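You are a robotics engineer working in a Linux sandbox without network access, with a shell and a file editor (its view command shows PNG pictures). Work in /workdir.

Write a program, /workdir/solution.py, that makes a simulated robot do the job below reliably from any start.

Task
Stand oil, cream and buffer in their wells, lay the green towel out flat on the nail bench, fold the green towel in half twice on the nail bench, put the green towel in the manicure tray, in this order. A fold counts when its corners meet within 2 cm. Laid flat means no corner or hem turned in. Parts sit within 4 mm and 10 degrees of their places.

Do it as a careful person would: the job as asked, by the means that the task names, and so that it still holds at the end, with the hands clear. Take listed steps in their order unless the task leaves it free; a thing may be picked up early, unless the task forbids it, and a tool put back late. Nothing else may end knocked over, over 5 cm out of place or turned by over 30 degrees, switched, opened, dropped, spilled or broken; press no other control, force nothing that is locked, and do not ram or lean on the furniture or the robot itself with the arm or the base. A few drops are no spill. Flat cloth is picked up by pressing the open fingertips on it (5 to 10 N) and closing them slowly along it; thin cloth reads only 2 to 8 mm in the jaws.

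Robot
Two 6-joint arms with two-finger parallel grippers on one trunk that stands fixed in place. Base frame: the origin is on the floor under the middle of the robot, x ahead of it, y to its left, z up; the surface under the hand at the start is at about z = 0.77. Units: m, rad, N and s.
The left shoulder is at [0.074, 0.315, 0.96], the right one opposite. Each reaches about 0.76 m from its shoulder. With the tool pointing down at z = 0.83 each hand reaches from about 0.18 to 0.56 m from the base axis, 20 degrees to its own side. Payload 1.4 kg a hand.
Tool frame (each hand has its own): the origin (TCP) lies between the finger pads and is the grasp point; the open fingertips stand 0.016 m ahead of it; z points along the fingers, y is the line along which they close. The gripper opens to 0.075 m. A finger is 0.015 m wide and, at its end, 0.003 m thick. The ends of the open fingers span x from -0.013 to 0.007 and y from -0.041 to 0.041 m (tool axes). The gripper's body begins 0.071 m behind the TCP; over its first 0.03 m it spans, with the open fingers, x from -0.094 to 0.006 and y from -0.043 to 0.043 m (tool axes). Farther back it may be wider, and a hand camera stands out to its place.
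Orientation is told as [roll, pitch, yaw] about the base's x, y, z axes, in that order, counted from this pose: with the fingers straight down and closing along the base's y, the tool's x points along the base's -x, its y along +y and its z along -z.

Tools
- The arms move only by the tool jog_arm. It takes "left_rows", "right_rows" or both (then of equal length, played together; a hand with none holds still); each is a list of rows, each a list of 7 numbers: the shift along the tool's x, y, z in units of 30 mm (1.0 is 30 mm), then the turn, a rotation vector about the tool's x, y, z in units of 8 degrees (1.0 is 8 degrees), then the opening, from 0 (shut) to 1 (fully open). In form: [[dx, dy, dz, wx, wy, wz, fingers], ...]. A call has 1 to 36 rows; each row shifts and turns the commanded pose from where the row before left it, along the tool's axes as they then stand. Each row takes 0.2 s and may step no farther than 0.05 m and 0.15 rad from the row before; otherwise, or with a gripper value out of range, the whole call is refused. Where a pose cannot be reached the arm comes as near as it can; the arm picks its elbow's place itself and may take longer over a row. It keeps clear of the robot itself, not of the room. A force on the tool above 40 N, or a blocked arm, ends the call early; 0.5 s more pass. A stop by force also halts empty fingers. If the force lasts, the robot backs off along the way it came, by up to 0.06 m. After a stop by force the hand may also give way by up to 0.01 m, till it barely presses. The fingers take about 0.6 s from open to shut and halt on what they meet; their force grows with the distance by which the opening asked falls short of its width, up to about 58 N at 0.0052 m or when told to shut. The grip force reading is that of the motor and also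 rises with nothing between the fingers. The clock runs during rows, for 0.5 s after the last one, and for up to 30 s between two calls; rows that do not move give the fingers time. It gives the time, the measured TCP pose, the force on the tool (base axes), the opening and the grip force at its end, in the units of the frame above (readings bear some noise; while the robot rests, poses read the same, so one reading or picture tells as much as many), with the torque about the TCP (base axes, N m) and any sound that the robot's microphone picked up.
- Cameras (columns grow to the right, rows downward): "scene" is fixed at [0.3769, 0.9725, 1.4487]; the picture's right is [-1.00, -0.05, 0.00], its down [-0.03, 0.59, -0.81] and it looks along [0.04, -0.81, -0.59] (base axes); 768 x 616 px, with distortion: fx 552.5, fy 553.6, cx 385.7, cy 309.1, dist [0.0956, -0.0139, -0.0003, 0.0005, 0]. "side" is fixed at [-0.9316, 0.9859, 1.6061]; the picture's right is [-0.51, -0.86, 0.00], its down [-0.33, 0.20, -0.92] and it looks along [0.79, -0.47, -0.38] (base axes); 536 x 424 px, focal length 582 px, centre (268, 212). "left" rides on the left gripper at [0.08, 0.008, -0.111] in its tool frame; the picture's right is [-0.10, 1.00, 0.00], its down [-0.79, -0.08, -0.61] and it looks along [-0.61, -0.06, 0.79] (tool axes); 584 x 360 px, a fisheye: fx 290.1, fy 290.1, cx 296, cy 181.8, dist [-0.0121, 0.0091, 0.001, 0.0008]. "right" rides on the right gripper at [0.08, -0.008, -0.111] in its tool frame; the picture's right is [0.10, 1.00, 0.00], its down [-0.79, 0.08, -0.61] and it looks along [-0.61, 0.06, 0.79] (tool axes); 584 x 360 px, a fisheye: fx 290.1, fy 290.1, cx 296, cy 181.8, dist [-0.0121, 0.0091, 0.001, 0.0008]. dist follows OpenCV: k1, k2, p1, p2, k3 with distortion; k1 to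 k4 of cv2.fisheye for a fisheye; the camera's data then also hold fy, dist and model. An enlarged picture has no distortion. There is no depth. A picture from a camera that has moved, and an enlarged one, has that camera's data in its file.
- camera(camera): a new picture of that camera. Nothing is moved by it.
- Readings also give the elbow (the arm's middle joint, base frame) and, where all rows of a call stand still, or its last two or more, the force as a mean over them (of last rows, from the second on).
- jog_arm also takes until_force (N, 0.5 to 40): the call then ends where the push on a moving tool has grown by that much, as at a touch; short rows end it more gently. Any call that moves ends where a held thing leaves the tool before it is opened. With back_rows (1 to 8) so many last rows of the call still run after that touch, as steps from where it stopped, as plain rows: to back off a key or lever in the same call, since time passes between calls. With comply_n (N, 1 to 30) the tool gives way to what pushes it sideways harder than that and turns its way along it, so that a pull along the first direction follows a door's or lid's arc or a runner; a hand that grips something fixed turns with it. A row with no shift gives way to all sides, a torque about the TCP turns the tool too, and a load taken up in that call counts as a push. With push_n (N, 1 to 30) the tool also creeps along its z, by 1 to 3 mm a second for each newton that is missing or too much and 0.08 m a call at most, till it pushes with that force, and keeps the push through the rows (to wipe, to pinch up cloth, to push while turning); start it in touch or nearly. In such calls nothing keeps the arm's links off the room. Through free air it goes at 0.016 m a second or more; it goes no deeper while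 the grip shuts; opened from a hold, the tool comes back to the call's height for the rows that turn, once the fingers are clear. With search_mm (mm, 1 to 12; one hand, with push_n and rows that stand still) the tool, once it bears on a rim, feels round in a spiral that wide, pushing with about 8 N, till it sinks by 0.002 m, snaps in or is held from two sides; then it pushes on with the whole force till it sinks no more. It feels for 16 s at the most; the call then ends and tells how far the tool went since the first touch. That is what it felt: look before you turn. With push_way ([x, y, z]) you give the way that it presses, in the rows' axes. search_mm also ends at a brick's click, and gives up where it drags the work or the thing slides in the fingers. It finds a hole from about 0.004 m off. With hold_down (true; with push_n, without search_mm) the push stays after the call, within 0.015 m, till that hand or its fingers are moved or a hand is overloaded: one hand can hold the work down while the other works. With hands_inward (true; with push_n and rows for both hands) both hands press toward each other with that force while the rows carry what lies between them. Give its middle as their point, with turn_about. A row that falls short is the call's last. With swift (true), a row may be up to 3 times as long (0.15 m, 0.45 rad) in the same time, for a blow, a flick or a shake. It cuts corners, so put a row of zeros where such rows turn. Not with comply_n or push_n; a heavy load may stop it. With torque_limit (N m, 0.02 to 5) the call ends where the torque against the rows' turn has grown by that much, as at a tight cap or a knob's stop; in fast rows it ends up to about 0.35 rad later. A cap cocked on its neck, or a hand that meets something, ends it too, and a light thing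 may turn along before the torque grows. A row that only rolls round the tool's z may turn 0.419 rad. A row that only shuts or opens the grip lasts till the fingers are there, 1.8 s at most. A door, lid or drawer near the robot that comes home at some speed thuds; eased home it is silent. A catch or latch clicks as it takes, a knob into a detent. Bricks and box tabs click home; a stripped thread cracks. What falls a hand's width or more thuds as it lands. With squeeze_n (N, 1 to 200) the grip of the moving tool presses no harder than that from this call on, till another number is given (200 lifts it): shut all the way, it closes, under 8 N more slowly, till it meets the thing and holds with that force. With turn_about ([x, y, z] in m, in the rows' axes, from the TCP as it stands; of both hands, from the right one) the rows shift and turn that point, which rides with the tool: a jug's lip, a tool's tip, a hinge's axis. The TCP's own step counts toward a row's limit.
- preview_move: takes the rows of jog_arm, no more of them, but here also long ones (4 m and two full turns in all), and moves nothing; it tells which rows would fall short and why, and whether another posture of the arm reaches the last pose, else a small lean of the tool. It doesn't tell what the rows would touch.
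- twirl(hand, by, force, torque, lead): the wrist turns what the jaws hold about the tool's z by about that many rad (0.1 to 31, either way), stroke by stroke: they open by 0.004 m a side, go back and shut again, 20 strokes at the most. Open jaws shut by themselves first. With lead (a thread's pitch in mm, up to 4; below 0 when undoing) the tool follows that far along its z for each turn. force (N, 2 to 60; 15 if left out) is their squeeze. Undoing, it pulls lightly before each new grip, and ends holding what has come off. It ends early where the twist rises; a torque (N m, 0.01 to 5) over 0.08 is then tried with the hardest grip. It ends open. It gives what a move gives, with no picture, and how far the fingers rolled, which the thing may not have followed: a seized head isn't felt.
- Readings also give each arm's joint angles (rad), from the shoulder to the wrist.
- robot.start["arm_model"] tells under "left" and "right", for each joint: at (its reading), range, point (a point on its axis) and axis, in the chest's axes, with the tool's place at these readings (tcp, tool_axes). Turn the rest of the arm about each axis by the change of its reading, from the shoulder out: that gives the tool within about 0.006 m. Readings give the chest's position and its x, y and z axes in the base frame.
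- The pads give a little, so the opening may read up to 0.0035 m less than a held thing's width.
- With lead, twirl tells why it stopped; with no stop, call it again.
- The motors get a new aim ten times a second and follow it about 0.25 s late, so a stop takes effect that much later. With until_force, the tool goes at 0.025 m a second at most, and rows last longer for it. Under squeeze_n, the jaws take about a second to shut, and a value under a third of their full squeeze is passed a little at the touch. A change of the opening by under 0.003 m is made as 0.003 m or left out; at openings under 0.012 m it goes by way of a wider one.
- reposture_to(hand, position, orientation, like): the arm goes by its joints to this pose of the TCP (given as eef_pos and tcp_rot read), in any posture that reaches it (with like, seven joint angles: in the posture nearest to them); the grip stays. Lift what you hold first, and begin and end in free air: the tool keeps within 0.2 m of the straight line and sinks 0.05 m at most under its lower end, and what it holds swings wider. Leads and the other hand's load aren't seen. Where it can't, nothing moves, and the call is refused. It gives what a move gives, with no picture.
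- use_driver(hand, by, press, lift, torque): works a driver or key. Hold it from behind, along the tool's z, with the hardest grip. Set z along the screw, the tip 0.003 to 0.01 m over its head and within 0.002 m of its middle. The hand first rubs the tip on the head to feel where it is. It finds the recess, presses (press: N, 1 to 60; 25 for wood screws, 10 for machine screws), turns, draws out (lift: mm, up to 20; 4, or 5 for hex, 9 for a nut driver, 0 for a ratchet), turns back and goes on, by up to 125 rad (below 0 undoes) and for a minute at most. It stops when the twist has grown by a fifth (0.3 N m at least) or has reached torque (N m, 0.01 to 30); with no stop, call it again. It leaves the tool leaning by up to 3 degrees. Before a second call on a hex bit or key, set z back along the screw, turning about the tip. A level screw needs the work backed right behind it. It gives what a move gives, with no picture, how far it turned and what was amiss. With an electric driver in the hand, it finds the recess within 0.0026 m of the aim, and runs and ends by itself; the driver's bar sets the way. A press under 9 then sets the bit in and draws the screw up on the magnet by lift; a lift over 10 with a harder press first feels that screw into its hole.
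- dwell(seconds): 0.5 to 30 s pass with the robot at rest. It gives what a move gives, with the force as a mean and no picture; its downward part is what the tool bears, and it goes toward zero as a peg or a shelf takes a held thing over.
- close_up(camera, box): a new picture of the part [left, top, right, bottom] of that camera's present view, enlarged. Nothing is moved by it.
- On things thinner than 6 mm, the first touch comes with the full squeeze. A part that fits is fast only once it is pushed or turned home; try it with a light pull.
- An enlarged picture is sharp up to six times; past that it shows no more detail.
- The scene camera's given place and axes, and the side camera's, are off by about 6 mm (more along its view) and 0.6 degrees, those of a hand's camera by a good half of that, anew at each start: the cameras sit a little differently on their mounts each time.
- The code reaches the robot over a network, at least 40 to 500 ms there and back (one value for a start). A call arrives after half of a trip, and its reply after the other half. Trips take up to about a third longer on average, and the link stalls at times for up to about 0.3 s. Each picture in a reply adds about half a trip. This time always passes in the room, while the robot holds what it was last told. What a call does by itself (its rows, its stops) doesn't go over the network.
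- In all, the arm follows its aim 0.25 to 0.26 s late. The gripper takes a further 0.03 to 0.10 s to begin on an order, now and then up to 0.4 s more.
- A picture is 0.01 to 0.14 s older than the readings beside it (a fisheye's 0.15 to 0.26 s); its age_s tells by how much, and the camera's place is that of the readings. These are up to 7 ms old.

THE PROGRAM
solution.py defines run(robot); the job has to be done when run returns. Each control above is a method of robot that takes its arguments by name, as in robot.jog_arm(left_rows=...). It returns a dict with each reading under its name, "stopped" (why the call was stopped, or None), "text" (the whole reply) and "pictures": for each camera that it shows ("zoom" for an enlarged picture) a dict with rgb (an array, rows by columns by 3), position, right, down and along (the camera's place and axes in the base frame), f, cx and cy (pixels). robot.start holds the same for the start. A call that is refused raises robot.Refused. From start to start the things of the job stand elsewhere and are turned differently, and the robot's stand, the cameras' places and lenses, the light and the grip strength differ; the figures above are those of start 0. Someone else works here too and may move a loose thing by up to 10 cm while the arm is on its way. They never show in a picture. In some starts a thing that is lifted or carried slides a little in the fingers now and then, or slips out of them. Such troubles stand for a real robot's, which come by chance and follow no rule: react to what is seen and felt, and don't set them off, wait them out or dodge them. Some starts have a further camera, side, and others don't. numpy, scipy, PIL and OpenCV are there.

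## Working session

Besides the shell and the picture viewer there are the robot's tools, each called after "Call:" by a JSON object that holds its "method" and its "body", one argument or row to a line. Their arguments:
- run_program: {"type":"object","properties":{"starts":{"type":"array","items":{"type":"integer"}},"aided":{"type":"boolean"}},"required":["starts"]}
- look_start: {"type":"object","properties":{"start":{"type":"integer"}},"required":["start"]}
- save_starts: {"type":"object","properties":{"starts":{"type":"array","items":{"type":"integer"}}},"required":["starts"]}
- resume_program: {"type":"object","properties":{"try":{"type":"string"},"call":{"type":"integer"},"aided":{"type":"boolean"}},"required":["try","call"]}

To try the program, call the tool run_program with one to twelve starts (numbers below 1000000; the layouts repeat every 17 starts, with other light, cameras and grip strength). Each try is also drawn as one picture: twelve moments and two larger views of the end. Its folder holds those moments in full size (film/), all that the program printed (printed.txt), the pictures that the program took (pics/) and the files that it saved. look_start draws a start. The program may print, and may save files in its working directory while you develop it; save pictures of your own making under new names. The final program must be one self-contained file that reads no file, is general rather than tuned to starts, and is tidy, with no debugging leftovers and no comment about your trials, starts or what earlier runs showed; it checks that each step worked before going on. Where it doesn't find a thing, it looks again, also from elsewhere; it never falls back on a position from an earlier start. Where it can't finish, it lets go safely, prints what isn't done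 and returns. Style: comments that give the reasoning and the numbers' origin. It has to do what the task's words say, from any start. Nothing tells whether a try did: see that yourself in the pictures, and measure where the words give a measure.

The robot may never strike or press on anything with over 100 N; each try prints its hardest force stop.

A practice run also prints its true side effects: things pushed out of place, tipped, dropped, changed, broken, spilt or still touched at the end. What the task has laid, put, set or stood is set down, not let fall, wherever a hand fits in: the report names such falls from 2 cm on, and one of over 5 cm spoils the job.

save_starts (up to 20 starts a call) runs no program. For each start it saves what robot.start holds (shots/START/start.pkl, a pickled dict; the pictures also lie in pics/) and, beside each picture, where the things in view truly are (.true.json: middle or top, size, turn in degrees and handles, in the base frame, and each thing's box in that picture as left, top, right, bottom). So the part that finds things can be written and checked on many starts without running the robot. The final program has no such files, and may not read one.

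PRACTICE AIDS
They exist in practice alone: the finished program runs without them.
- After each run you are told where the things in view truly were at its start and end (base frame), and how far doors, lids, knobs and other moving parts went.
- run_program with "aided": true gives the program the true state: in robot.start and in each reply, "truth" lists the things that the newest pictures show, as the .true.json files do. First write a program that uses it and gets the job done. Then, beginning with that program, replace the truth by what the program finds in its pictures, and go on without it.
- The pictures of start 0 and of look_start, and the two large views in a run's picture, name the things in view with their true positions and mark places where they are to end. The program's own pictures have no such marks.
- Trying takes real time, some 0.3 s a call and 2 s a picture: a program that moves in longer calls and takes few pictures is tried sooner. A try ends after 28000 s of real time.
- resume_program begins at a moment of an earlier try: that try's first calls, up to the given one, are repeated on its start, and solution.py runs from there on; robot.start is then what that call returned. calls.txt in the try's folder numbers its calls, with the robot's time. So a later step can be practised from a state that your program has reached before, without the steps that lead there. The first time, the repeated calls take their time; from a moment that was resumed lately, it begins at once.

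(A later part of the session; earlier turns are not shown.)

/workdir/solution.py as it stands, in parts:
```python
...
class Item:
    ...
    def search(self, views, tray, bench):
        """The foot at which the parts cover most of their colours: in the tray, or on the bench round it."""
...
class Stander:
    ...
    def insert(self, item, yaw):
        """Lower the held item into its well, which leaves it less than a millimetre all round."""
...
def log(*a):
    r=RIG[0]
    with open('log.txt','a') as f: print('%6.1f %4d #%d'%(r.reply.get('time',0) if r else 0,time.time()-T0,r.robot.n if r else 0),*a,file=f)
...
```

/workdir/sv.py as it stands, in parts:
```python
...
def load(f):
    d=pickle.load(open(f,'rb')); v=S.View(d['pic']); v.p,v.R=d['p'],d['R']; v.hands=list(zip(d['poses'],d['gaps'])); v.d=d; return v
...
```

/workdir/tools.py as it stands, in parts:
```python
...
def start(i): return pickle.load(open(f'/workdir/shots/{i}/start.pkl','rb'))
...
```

View /workdir/v/a.png

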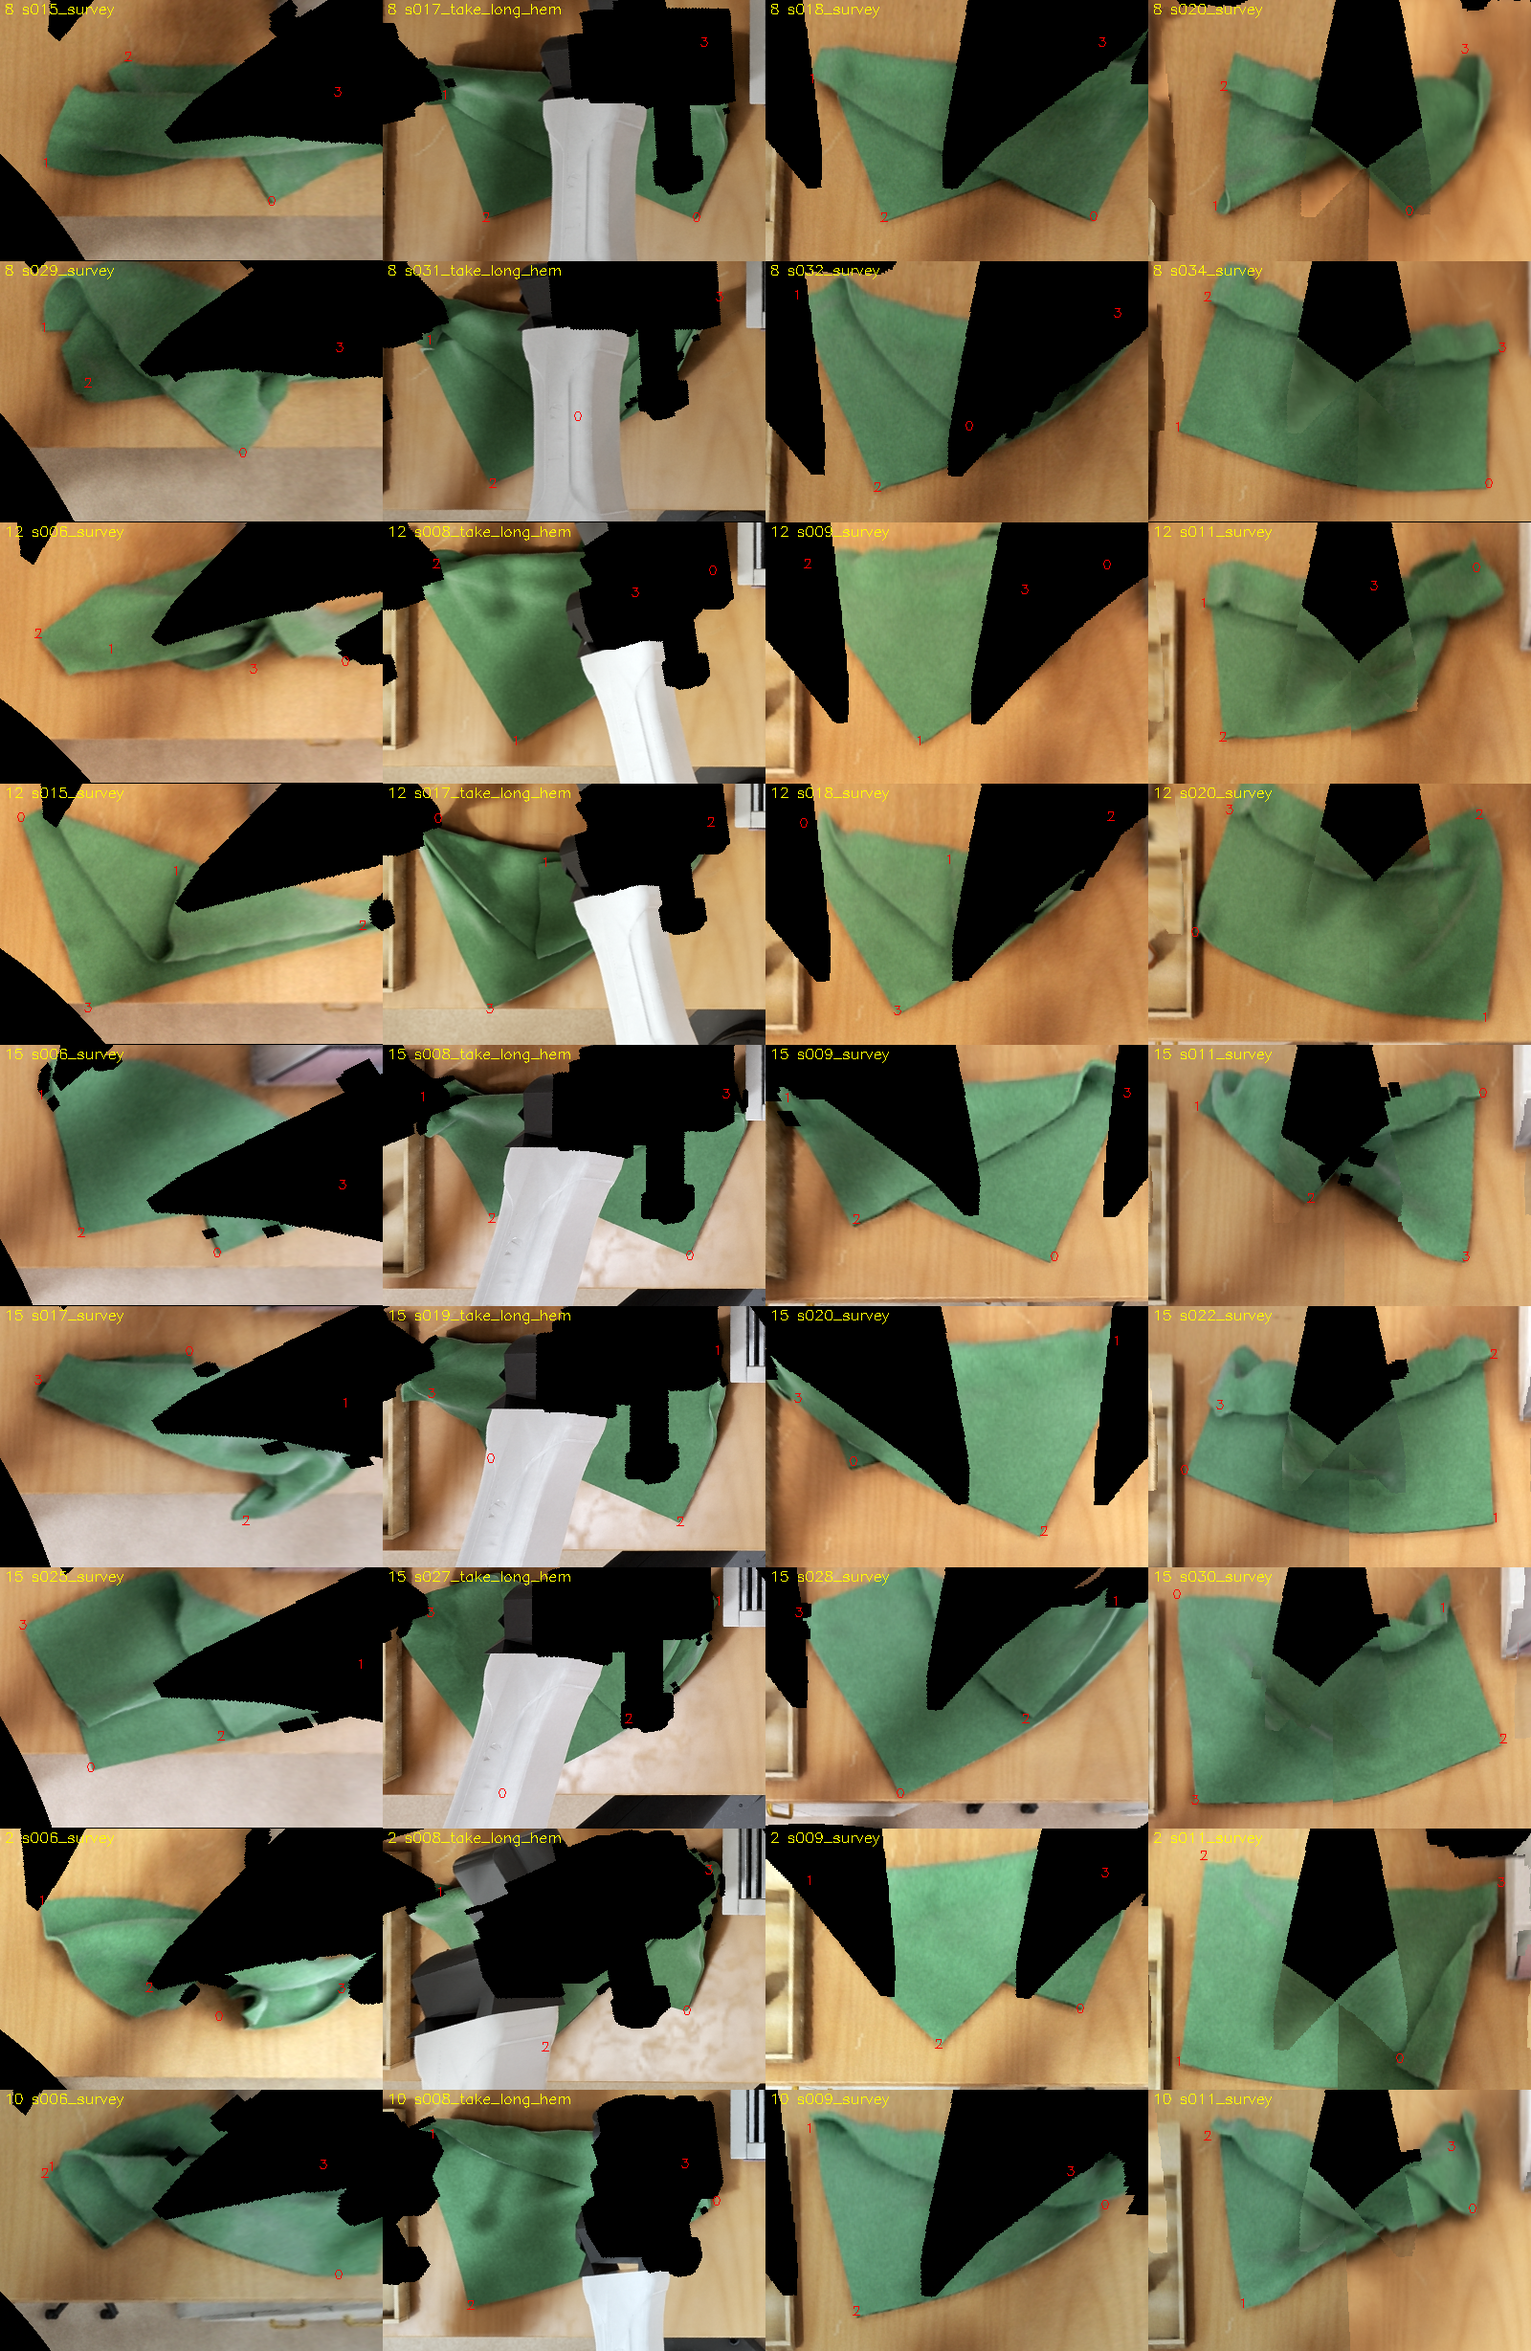

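```bash
cd /workdir && sed 's/np.float64//g; s/array//g' runs/018_start10/log.txt | cut -c1-7,13-200 | grep -E 'bench|hung|dragged|length|LOST|corner' | head -40; echo; sed 's/np.float64//g; s/array//g' runs/018_start2/log.txt | cut -c1-7,13-200 | sed -n '/159.5/,/185.4/p'; sed 's/np.float64//g; s/array//g' runs/018_start12/log.txt | cut -c1-7,13-200 | sed -n '/158.1/,/163.0/p'; for s in 0 1 2 3 8 10 12 15; do grep -E 'hung' runs/018_start$s/log.txt | head -1 | cut -c18-30; done; cat sv.py
```

```text
   0.0 #0 bench edge -9.0 middle -44.0 mirror -10.4 gauge 0.4
  29.1 #14  hung 0.14 7.3 [[539, 72, 198], [522, 47, 315], [514, 36, 426], [621, 12, 313]] open 0.11 top 1.318
  33.5 #15  dragged [[473, -158, 5], [441, -299, 6], [469, -426, 33], [557, -298, 3]] open 0.30 top 0.849
  41.8 #21  corner right [ 495.  -148.5] true off 23.6 pinch off [ -2. -33.] taken [ -3.4 -57. ]
  58.8 #29  hung 0.14 8.9 [[542, 7, 407], [555, 103, 82], [585, 60, 60], [592, 111, 360]] open 0.12 top 1.261
  63.3 #30  dragged [[435, -433, 28], [575, -57, 33], [566, -48, 5], [577, -412, 3]] open 0.45 top 0.822
  68.8 #32  length 380.9
  72.7 #35  corner left [561.8 -55.5] true off 8.2 pinch off [-14. -29.] taken [-25.5 -46.3]
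 109.1 #52  corner left [474.   58.5] true off 2.8 pinch off [ 22. -23.] taken [ 36.3 -42.3]
 167.3 #76  hung 0.14 5.0 [[554, 32, 430], [490, 96, 181], [504, 68, 183], [578, 62, 359]] open 0.10 top 1.269
 171.8 #77  dragged [[499, -454, 4], [529, -108, 14], [455, -151, 12], [476, -360, 3]] open 0.37 top 0.824
 180.7 #83  corner right [ 549.8 -108. ] true off 20.7 pinch off [  0. -32.] taken [ -1.4 -56. ]
 197.4 #90  hung 0.14 4.5 [[506, 107, 112], [522, 68, 439], [507, 76, 250], [589, 50, 22]] open 0.14 top 1.253
 202.0 #91  dragged [[429, -134, 29], [486, -418, 25], [482, -236, 8], [665, -42, 10]] open 0.47 top 0.817
 207.5 #93  length 412.9
 208.9 #94 LOST the left hand finds no pinch there
 258.3 #111  hung 0.14 7.3 [[540, 43, 256], [558, 43, 465], [534, 81, 405], [503, 83, 207]] open 0.11 top 1.311
 262.8 #112  dragged [[490, -238, 3], [522, -428, 2], [509, -355, 3], [521, -126, 3]] open 0.33 top 0.819
 271.8 #118  corner right [ 514.5 -132. ] true off 9.3 pinch off [  4. -33.] taken [  8.6 -55.7]
 291.1 #124  hung 0.14 7.3 [[565, 168, 364], [609, 30, 82], [468, 144, 185], [529, 99, 462]] open 0.11 top 1.283
 295.7 #125  dragged [[425, -333, 3], [611, -57, 5], [469, -126, 3], [509, -410, 23]] open 0.43 top 0.815
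 301.2 #127  length 385.3
 302.7 #128 LOST the left hand finds no pinch there
 345.9 #146  hung 0.14 4.3 [[522, 52, 410], [505, 90, 155], [535, 26, 110], [530, 39, 325]] open 0.12 top 1.277
 350.6 #147  dragged [[462, -430, 13], [508, -86, 18], [523, -88, 3], [487, -415, 3]] open 0.33 top 0.810
 359.2 #153  corner right [572.3 -84. ] true off 49.5 pinch off [  0. -33.] taken [ -1.4 -57. ]
 380.4 #161  hung 0.14 7.5 [[563, 68, 100], [483, 71, 427], [493, 91, 413], [576, 106, 67]] open 0.10 top 1.265
 384.9 #162  dragged [[503, -132, 3], [498, -376, 55], [502, -358, 35], [545, -46, 3]] open 0.38 top 0.825
 390.4 #164  length 368.2
 405.1 #171  corner right [539.3 -54. ] true off 7.8 pinch off [  1. -33.] taken [ -0.4 -57. ]
 425.6 #178  hung 0.14 5.0 [[592, 91, 281], [579, 43, 45], [569, 88, 128], [535, 77, 465]] open 0.11 top 1.270
 430.3 #179  dragged [[512, -215, 10], [594, -29, 8], [566, -98, 9], [511, -415, 17]] open 0.41 top 0.809
 435.8 #181  length 406.7
 440.0 #184 LOST the left hand finds no pinch there

 159.5 #62 inspect [385.8 300.6] short 44.4 area 0.748 [[430, -55, 12], [425, 234, 10], [694, 201, 3], [660, -188, 15]] open 0.88 top 0.804
 159.5 #62 checkpoint laid0
 159.5 #62   angle [426.8 230.2] 102 true off 3.8
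 159.5 #62   angle [ 390. -102.] 118 true off 61.3
 159.5 #62 near hem 334.3 [np.True_, np.False_]
 159.5 #62   angle [ 390. -102.] 118 true off 61.3
 159.5 #62   angle [384. -18.] 176 true off 58.9
 159.5 #62   angle [426.8 230.2] 102 true off 3.8
 167.8 #65 LOST the right hand finds no pinch there
 176.6 #67   angle [423. 243.] 85 true off 9.5
 176.6 #67   angle [392.3 -99.8] 110 true off 58.1
 176.6 #67 near hem 344.1 [np.True_, np.False_]
 176.6 #67   angle [392.3 -99.8] 110 true off 58.1
 176.6 #67   angle [391.5 -45. ] 183 true off 39.5
 176.6 #67   angle [423. 243.] 85 true off 9.5
 185.4 #69 LOST the right hand finds no pinch there
 158.1 #65 inspect [386.  232.5] short 91.7 area 0.490 [[685, -134, 45], [638, 223, 8], [464, 197, 5], [662, 0, 3]] open 0.56 top 0.815
 158.1 #65 checkpoint laid0
 158.1 #65   angle [465.8 192.7] 98 true off 4.7
 158.1 #65   angle [507.8 -51.8] 140 true off 162.7
 158.1 #65 near hem 248.1 [np.True_, np.False_]
 158.1 #65   angle [507.8 -51.8] 140 true off 162.7
 158.1 #65   angle [465.  191.2] 99 true off 6.1
 163.0 #66 LOST the right hand finds no pinch there
hung 0.14 10.
hung 0.14 6.2
hung 0.14 10.
hung 0.14 8.6
hung 0.14 6.2
hung 0.14 7.3
hung 0.12 4.5
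hung 0.14 7.8
import glob,pickle,numpy as np,cv2
from tools import *
import solution as S
def load(f):
    d=pickle.load(open(f,'rb')); v=S.View(d['pic']); v.p,v.R=d['p'],d['R']; v.hands=list(zip(d['poses'],d['gaps'])); v.d=d; return v
def top(v,low=(0.22,-0.42),high=(0.75,0.35),step=0.0015):
    plan=S.Plan(low,high,step); return plan,plan.draw(v,np.where(v.hidden()[...,None],0,v.rgb).astype(np.uint8),0.773)
def cloth_im(c,low=(0.22,-0.5),high=(0.8,0.35)):
    "top view of a Cloth: nearest camera's colours, unseen blue, outline red; up = +x, left = +y"
    P=c.plan; im=np.zeros(P.shape+(3,),np.uint8); near=np.full(P.shape,np.inf)
    for v in c.views:
        ok=np.isfinite(P.draw(v,np.where(v.hidden(),np.float32('nan'),np.float32(0)),c.z,np.nan)); d=np.where(ok,np.linalg.norm(P.xy-v.p[:2],axis=-1),np.inf)
        im[d<near]=P.draw(v,v.rgb,c.z)[d<near]; near=np.minimum(near,d)
    im[c.unseen]=(0,0,90); ij=np.round((c.outline-P.low)/P.step).astype(int); im[ij[:,0],ij[:,1]]=(255,0,0)
    a=((np.array(low)-P.low)/P.step).astype(int); b=((np.array(high)-P.low)/P.step).astype(int)
    return im[a[0]:b[0],a[1]:b[1]][::-1,::-1].copy()
```

```bash
cd /workdir && cat src/d_view.py; sed -n 1,75p src/e_tray.py; sed -n '/^def track_tray/,$p' src/e_tray.py src/f_cal.py | head -40; sed -n '/^def calibrate/,$p' src/f_cal.py
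```

```text
# ------------------------------------------------------------------------------------------- pictures

class View:
    """A picture with its camera: p is the camera's place, the columns of R are its right, down and along."""

    def __init__(self, picture):
        self.picture, self.rgb = picture, picture["rgb"]
        self.p = np.array(picture["position"], float)
        self.R = Rotation.from_matrix(np.array([picture[k] for k in ("right", "down", "along")]).T).as_matrix()
        self.f = np.array([picture["f"], picture.get("fy", picture["f"])])
        self.c = np.array([picture["cx"], picture["cy"]])
        self.model, self.k = picture.get("model"), picture.get("dist")

    def copy(self):
        return View(self.picture)

    def pixels(self, c):
        """Pixels of points given in the camera's own axes."""
        k = self.k
        if self.model == "fisheye":
            r = np.hypot(c[..., 0], c[..., 1]) + 1e-12
            t = np.arctan2(r, c[..., 2])
            t2 = t * t
            xy = c[..., :2] * (t * (1 + t2 * (k[0] + t2 * (k[1] + t2 * (k[2] + t2 * k[3])))) / r)[..., None]
        else:
            xy = c[..., :2] / np.maximum(c[..., 2:], 1e-6)
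            if self.model == "radial":
                x, y = xy[..., 0], xy[..., 1]
                r2 = np.minimum(x * x + y * y, 2.0)
                g = 1 + r2 * (k[0] + r2 * (k[1] + r2 * k[4]))
                xy = np.stack([x * g + 2 * k[2] * x * y + k[3] * (r2 + 2 * x * x),
                               y * g + k[2] * (r2 + 2 * y * y) + 2 * k[3] * x * y], -1)
        return xy * self.f + self.c

    def project(self, points):
        return self.pixels((np.asarray(points, float) - self.p) @ self.R)

    def rays(self, uv):
        """Unit directions, in base axes, of the rays through pixels."""
        goal = (np.asarray(uv, float) - self.c) / self.f
        xy = goal.copy()
        for _ in range(8):
            if self.model == "fisheye":
                t = np.linalg.norm(xy, axis=-1, keepdims=True)
                c = np.concatenate([unit(xy) * np.sin(t), np.cos(t)], -1)
            else:
                c = np.concatenate([xy, np.ones_like(xy[..., :1])], -1)
            xy = xy + goal - (self.pixels(c) - self.c) / self.f
        return unit(c) @ self.R.T

    def on_level(self, uv, z):
        """Where the rays through pixels meet the level z."""
        d = self.rays(uv)
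        return self.p + d * (z - self.p[2]) / d[..., 2:]

    def sees(self, points, border=0):
        uv, size = self.project(points), np.array(self.rgb.shape[1::-1])
        return np.all((uv >= border) & (uv <= size - 1 - border), axis=-1)

    def hidden(self, surely=False):
        """The pixels that a hand may cover, or surely does, or that lie outside a fisheye's circle."""
        mask = np.zeros(self.rgb.shape[:2], np.uint8)
        for (p, R), gap in self.hands:
            for block in hand_blocks(gap):
                c = (p + block @ R.T - self.p) @ self.R
                if c[:, 2].min() > 0.01:
                    cv2.fillConvexPoly(mask, cv2.convexHull(np.clip(self.pixels(c), -5e3, 5e3).astype(np.int32)), 1)
        # The blocks are a few pixels off; what is as dark as the hand and close to them belongs to it too.
        grown = lambda image, size: cv2.dilate(image.astype(np.uint8), np.ones((size, size), np.uint8)) > 0
        red = blurred(self.rgb, 1.0)[..., 0]
        dark = (np.ptp(blurred(self.rgb, 1.0), axis=-1) < 0.25 * red + 4) & (red < 0.5 * np.percentile(red, 80))
        mask = grown(dark & grown(mask, 9), 3) if surely else grown(mask, 7) | grown(dark & grown(mask, 31), 7)
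        if self.model == "fisheye":
            rows, columns = np.indices(mask.shape)
            mask |= np.hypot(columns - self.c[0], rows - self.c[1]) > self.f[0]
        return mask


def sample(image, uv, outside=0.0):
    """Bilinear values of an image at an array of pixels."""
    uv = np.clip(uv, -1e4, 1e4).astype(np.float32)
    shape, count = uv.shape[:-1], uv[..., 0].size
    flat = np.concatenate([uv.reshape(-1, 2), np.zeros((-count % 1024, 2), np.float32)]).reshape(-1, 1024, 2)
    values = cv2.remap(image, flat, None, cv2.INTER_LINEAR, borderMode=cv2.BORDER_CONSTANT,
                       borderValue=(outside,) * 4)
    return values.reshape((-1,) + image.shape[2:])[:count].reshape(shape + image.shape[2:])


def blurred(image, sigma):
    return cv2.GaussianBlur(image.astype(np.float32), (0, 0), sigma)


class Plan:
    """A grid on a level, for maps as seen from above: rows run along x, columns along y."""

    def __init__(self, low, high, step):
        self.low, self.step = np.array(low, float), step
        self.xy = np.stack(np.meshgrid(np.arange(low[0], high[0], step), np.arange(low[1], high[1], step),
                                       indexing="ij"), -1)
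        self.shape = self.xy.shape[:2]

    def points(self, z):
        return np.concatenate([self.xy, np.full(self.shape + (1,), z)], -1)

    def draw(self, view, image, z, outside=0.0):
        return sample(image, view.project(self.points(z)), outside)

    def place(self, cells):
        """Base x, y of cells given as (row, column)."""
        return self.low + np.asarray(cells, float) * self.step

    def value(self, image, xy, outside=0.0):
        return sample(image.astype(np.float32), ((np.asarray(xy)[..., :2] - self.low) / self.step)[..., ::-1], outside)


# ----------------------------------------------------------------------------------------------- tray

class Tray:
    """The manicure tray: its place, and the edges of its top face, measured in enlarged pictures.

    Its own x runs along the row of wells, its y from the open part to the wells; z = 0 is the top face.
    """

    TOP, FLOOR = BENCH_Z + 0.022, BENCH_Z + 0.006
    DEPTH = TOP - FLOOR
    HALF = np.array([0.136, 0.138])
    OPEN_MIDDLE, OPEN_HALF = np.array([0.0, -0.030]), np.array([0.130, 0.102])
    WELLS = {"oil": (-0.085, 0.105), "cream": (0.0, 0.105), "buffer": (0.085, 0.105)}
    WELL_HALF = {"oil": 0.0157, "cream": 0.0237, "buffer": 0.0132}

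    def __init__(self, xy, yaw):
        self.p, self.yaw = at(xy, self.TOP), yaw
        self.R = rot_z(yaw)

    def to_base(self, own):
        own = np.asarray(own, float)
        return self.p + (at(own, 0) if own.shape == (2,) else own) @ self.R.T

    def to_own(self, xy):
        return (np.asarray(xy)[..., :2] - self.p[:2]) @ self.R[:2, :2]

    def box(self, margin, height=0.0):
        return self.to_base([[sx * (self.HALF[0] + margin), sy * (self.HALF[1] + margin), z]
                             for sx in (-1, 1) for sy in (-1, 1) for z in (0, height)])

    def well(self, name):
        return at(self.to_base(self.WELLS[name]), self.FLOOR)

    def level(self, xy):
        """The height at which a thing would stand at these places: NaN on the rims, where nothing can."""
        own = self.to_own(xy)
        block = (abs(own[:, 0]) < self.HALF[0]) & (abs(own[:, 1] - 0.105) < 0.025)
        return np.select([np.all(abs(own - self.OPEN_MIDDLE) < self.OPEN_HALF - 0.008, 1), block,
                          np.any(abs(own) > self.HALF + 0.008, 1)], [self.FLOOR, self.TOP, BENCH_Z], np.nan)

    def solids(self):
        """The three rims and the block with the wells."""
        (x, y), back = self.HALF, self.OPEN_MIDDLE[1] + self.OPEN_HALF[1]
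        parts = [((x - 0.003, 0), (0.003, y)), ((0.003 - x, 0), (0.003, y)), ((0, 0.003 - y), (x, 0.003)),
                 ((0, (back + y) / 2), (x, (y - back) / 2))]
        return [Solid(self.to_base(middle), self.TOP, half, self.yaw) for middle, half in parts]

    @classmethod
    def edges(cls):
        """Points on the top face's edges, and at each the direction into the face."""
        points, inward = [], []

        def rectangle(middle, half, sign, step):
            for axis, end in itertools.product((0, 1), (-1, 1)):
                normal = np.eye(2)[axis] * end
                for s in np.arange(-half[1 - axis] + step, half[1 - axis] - step / 2, step):
                    points.append(np.asarray(middle) + normal * half[axis] + np.eye(2)[1 - axis] * s)
                    inward.append(sign * normal)

        rectangle((0, 0), cls.HALF, -1, 0.005)
        rectangle(cls.OPEN_MIDDLE, cls.OPEN_HALF, 1, 0.005)
        rectangle(cls.WELLS["buffer"], [cls.WELL_HALF["buffer"]] * 2, 1, 0.002)
        for name in ("oil", "cream"):
            for angle in np.arange(0, 2 * np.pi, 0.002 / cls.WELL_HALF[name]):
                points.append(cls.WELLS[name] + cls.WELL_HALF[name] * way(angle))
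                inward.append(way(angle))
        return tuple(np.c_[np.array(a), np.zeros(len(a))] for a in (points, inward))


TRAY_EDGE, TRAY_INWARD = Tray.edges()


def paleness(view, sigma):
    """High on the tray's top face, which is brighter than its walls and less red than the bench; NaN off wood."""
def track_tray(rig, tray):
    """The tray as it stands now, and an enlarged picture of it and its surroundings from the scene camera."""
    for _ in range(3):
        rig.park()
        view = rig.look(None, tray.box(0.07, 0.1))
        given = copy.copy(view)
        count, _ = search_camera(view, tray, 0.012, 0.01)
        ends = given.on_level(view.project(tray.to_base([[-0.1, 0, 0], [0.1, 0, 0]])), Tray.TOP)
        now = Tray(ends.mean(0), heading(ends[1] - ends[0]))
        log(' tray', count, mm(now.p - tray.p), round(np.degrees(wrap(now.yaw - tray.yaw)), 2))
        if count >= 50 and np.abs(now.box(0) - tray.box(0)).max() < 0.002:
            return tray, view
        tray = now if count >= 50 else find_tray(rig)[0]
    raise Trouble("the manicure tray cannot be made out")


def calibrate(rig):
    """Calibrate arms and cameras on the tray. Returns the tray and the pictures taken on the way."""
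    # Each hand looks from three sides, so that the errors of its joints can be told apart; further places stand
    # by for pictures that do not fit. Given as x and y from the tray's middle, height, yaw and lean.
    stations = {rig.left: [(-0.04, 0.0, 0.97, 0, 12), (-0.04, -0.07, 0.96, 45, 15), (-0.08, -0.28, 0.95, 5, 15),
                           (-0.06, 0.04, 0.99, -25, 15), (-0.07, -0.14, 0.98, 25, 15)],
                rig.right: [(-0.03, -0.2, 0.96, 50, 15), (0.0, -0.22, 0.93, 15, 30), (-0.08, -0.3, 0.95, 75, 10),
                            (-0.06, -0.17, 0.98, 35, 20), (-0.05, -0.26, 0.97, 60, 20)]}
    for _ in range(3):
        tray, first = find_tray(rig)
        calibration, views = Calibration(rig, tray), [first]
        for arm in rig.arms:
            arm.fence = tray.p[:2] + [0.158, -0.25]     # until the mirror is seen: all that lies behind the tray
        rig.park()
        calibration.look(None, 0.015, 0.01)
        for arm, places in stations.items():
            fitted = 0
            for dx, dy, z, yaw, least in places:
                p, yaw = at(tray.p[:2] + [dx, dy], z), np.radians(yaw)
                lean = arm.least_lean(p, yaw, np.radians(least), np.radians(least + 40))
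                if fitted < 3 and lean is not None:
                    rig.travel({arm: (p, aim(yaw, lean))}, rest=2)
                    fitted += calibration.look(arm, *((0.06, 0.012) if fitted else (0.2, 0.03)))
            rig.park(arm)
def calibrate(rig):
    """Calibrate arms and cameras on the tray. Returns the tray and the pictures taken on the way."""
    # Each hand looks from three sides, so that the errors of its joints can be told apart; further places stand
    # by for pictures that do not fit. Given as x and y from the tray's middle, height, yaw and lean.
    stations = {rig.left: [(-0.04, 0.0, 0.97, 0, 12), (-0.04, -0.07, 0.96, 45, 15), (-0.08, -0.28, 0.95, 5, 15),
                           (-0.06, 0.04, 0.99, -25, 15), (-0.07, -0.14, 0.98, 25, 15)],
                rig.right: [(-0.03, -0.2, 0.96, 50, 15), (0.0, -0.22, 0.93, 15, 30), (-0.08, -0.3, 0.95, 75, 10),
                            (-0.06, -0.17, 0.98, 35, 20), (-0.05, -0.26, 0.97, 60, 20)]}
    for _ in range(3):
        tray, first = find_tray(rig)
        calibration, views = Calibration(rig, tray), [first]
        for arm in rig.arms:
            arm.fence = tray.p[:2] + [0.158, -0.25]     # until the mirror is seen: all that lies behind the tray
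        rig.park()
        calibration.look(None, 0.015, 0.01)
        for arm, places in stations.items():
            fitted = 0
            for dx, dy, z, yaw, least in places:
                p, yaw = at(tray.p[:2] + [dx, dy], z), np.radians(yaw)
                lean = arm.least_lean(p, yaw, np.radians(least), np.radians(least + 40))
                if fitted < 3 and lean is not None:
                    rig.travel({arm: (p, aim(yaw, lean))}, rest=2)
                    fitted += calibration.look(arm, *((0.06, 0.012) if fitted else (0.2, 0.03)))
            rig.park(arm)
        # The tray is the gauge, so it must have stood still: the scene camera has to agree with itself.
        views += [seen[0] for seen in calibration.seen]
        if calibration.look(None, 0.015, 0.01) and all(sum(v.arm is arm for v in views) >= 2 for arm in rig.arms):
            for view in views:
                view.p, view.R = rig.camera_pose(view)
            return calibration.tray, views
    raise Trouble("the cameras cannot be calibrated on the tray")
```

```bash
cd /workdir && cat > /tmp/tails.py <<'E'
import re,ast,numpy as np,pickle,glob,sys
sys.path.insert(0,'/workdir')
import solution as S
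for n in (0,1,2,3,8,10,12,15):
    st=pickle.load(open(f'/workdir/shots/{n}/start.pkl','rb'))
    key='/workdir/cache/c_%s.pkl'%('_'.join('%.4f'%v for v in st['pictures']['scene']['position']))
    _,tp,ty,bd,fence=pickle.load(open(key,'rb')); e,m=bd['edge'],bd['middle']
    print(n,'edge %.3f middle %.3f'%(e,m)); h=None
    for l in open(f'/workdir/runs/018_start{n}/log.txt'):
        if ' hung' in l: h=np.array(ast.literal_eval(re.search(r'\[\[.*\]\]',l).group())); gap=l.split('hung')[1].split()[1]
        if 'dragged' in l:
            C=np.array(ast.literal_eval(re.search(r'\[\[.*\]\]',l).group())); k=np.argmax(C[:,1]); j=np.argmin(h[:,2])
            print('   gap',gap,'low h',h[j,2],'at',h[j,0]-int(e*1000),h[j,1]-int(m*1000),' tail u,v',C[k,0]-int(e*1000),C[k,1]-int(m*1000),'z',C[k,2])
E
python3 /tmp/tails.py
```

```text
0 edge 0.297 middle 0.034
   gap 10.7 low h 330 at 111 91  tail u,v 108 -173 z 3
   gap 4.0 low h 49 at 163 92  tail u,v 170 70 z 6
   gap 3.7 low h 150 at 159 163  tail u,v 134 31 z 3
   gap 4.0 low h 49 at 184 90  tail u,v 164 44 z 3
   gap 5.0 low h 130 at 127 189  tail u,v 131 31 z 6
   gap 4.5 low h 48 at 131 106  tail u,v 162 53 z 3
1 edge 0.299 middle -0.107
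   gap 6.2 low h 174 at 72 121  tail u,v 30 -73 z 3
   gap 4.2 low h 77 at 164 95  tail u,v 124 10 z 7
   gap 7.6 low h 98 at 157 159  tail u,v 162 28 z 25
   gap 3.9 low h 110 at 98 121  tail u,v 73 17 z 3
   gap 3.9 low h 82 at 126 111  tail u,v 126 11 z 5
   gap 3.6 low h 69 at 87 136  tail u,v 158 52 z 5
2 edge 0.308 middle 0.025
   gap 10.9 low h 324 at 163 132  tail u,v 72 -164 z 3
   gap 5.2 low h 61 at 173 146  tail u,v 231 56 z 3
3 edge 0.350 middle -0.116
   gap 8.6 low h 207 at 117 134  tail u,v 131 -78 z 3
   gap 4.8 low h 112 at 159 156  tail u,v 108 -10 z 49
   gap 4.8 low h 63 at 177 77  tail u,v 97 -32 z 3
   gap 6.1 low h 112 at 199 155  tail u,v 265 -62 z 9
   gap 2.6 low h 163 at 183 97  tail u,v 134 -56 z 3
   gap 4.5 low h 17 at 157 76  tail u,v 157 65 z 3
   gap 7.0 low h 175 at 87 93  tail u,v 64 -128 z 19
   gap 6.4 low h 65 at 193 172  tail u,v 188 24 z 3
8 edge 0.303 middle -0.060
   gap 6.2 low h 199 at 167 152  tail u,v 163 -76 z 3
   gap 3.6 low h 53 at 176 201  tail u,v 70 72 z 5
   gap 3.8 low h 77 at 153 103  tail u,v 102 21 z 18
   gap 7.2 low h 92 at 133 198  tail u,v 188 -1 z 53
   gap 3.8 low h 50 at 188 113  tail u,v 157 35 z 3
10 edge 0.403 middle -0.077
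   gap 7.3 low h 198 at 137 148  tail u,v 71 -82 z 5
   gap 8.9 low h 60 at 183 136  tail u,v 164 28 z 5
   gap 5.0 low h 181 at 88 172  tail u,v 127 -32 z 14
   gap 4.5 low h 22 at 187 126  tail u,v 263 34 z 10
   gap 7.3 low h 207 at 101 159  tail u,v 119 -50 z 3
   gap 7.3 low h 82 at 207 106  tail u,v 209 19 z 5
   gap 4.3 low h 110 at 133 102  tail u,v 106 -10 z 18
   gap 7.5 low h 67 at 174 182  tail u,v 143 30 z 3
   gap 5.0 low h 45 at 177 119  tail u,v 192 47 z 8
12 edge 0.352 middle 0.029
   gap 4.5 low h 175 at 112 119  tail u,v 68 -82 z 3
   gap 7.6 low h 71 at 145 166  tail u,v 136 42 z 3
   gap 2.5 low h 3 at 173 118  tail u,v 241 81 z 3
15 edge 0.251 middle -0.122
   gap 7.8 low h 308 at 90 111  tail u,v 175 -153 z 10
   gap 4.1 low h 39 at 186 89  tail u,v 226 52 z 8
   gap 3.7 low h 110 at 154 166  tail u,v 90 18 z 3
   gap 4.4 low h 47 at 76 171  tail u,v 149 58 z 4
   gap 4.4 low h 34 at 172 102  tail u,v 170 77 z 7
```

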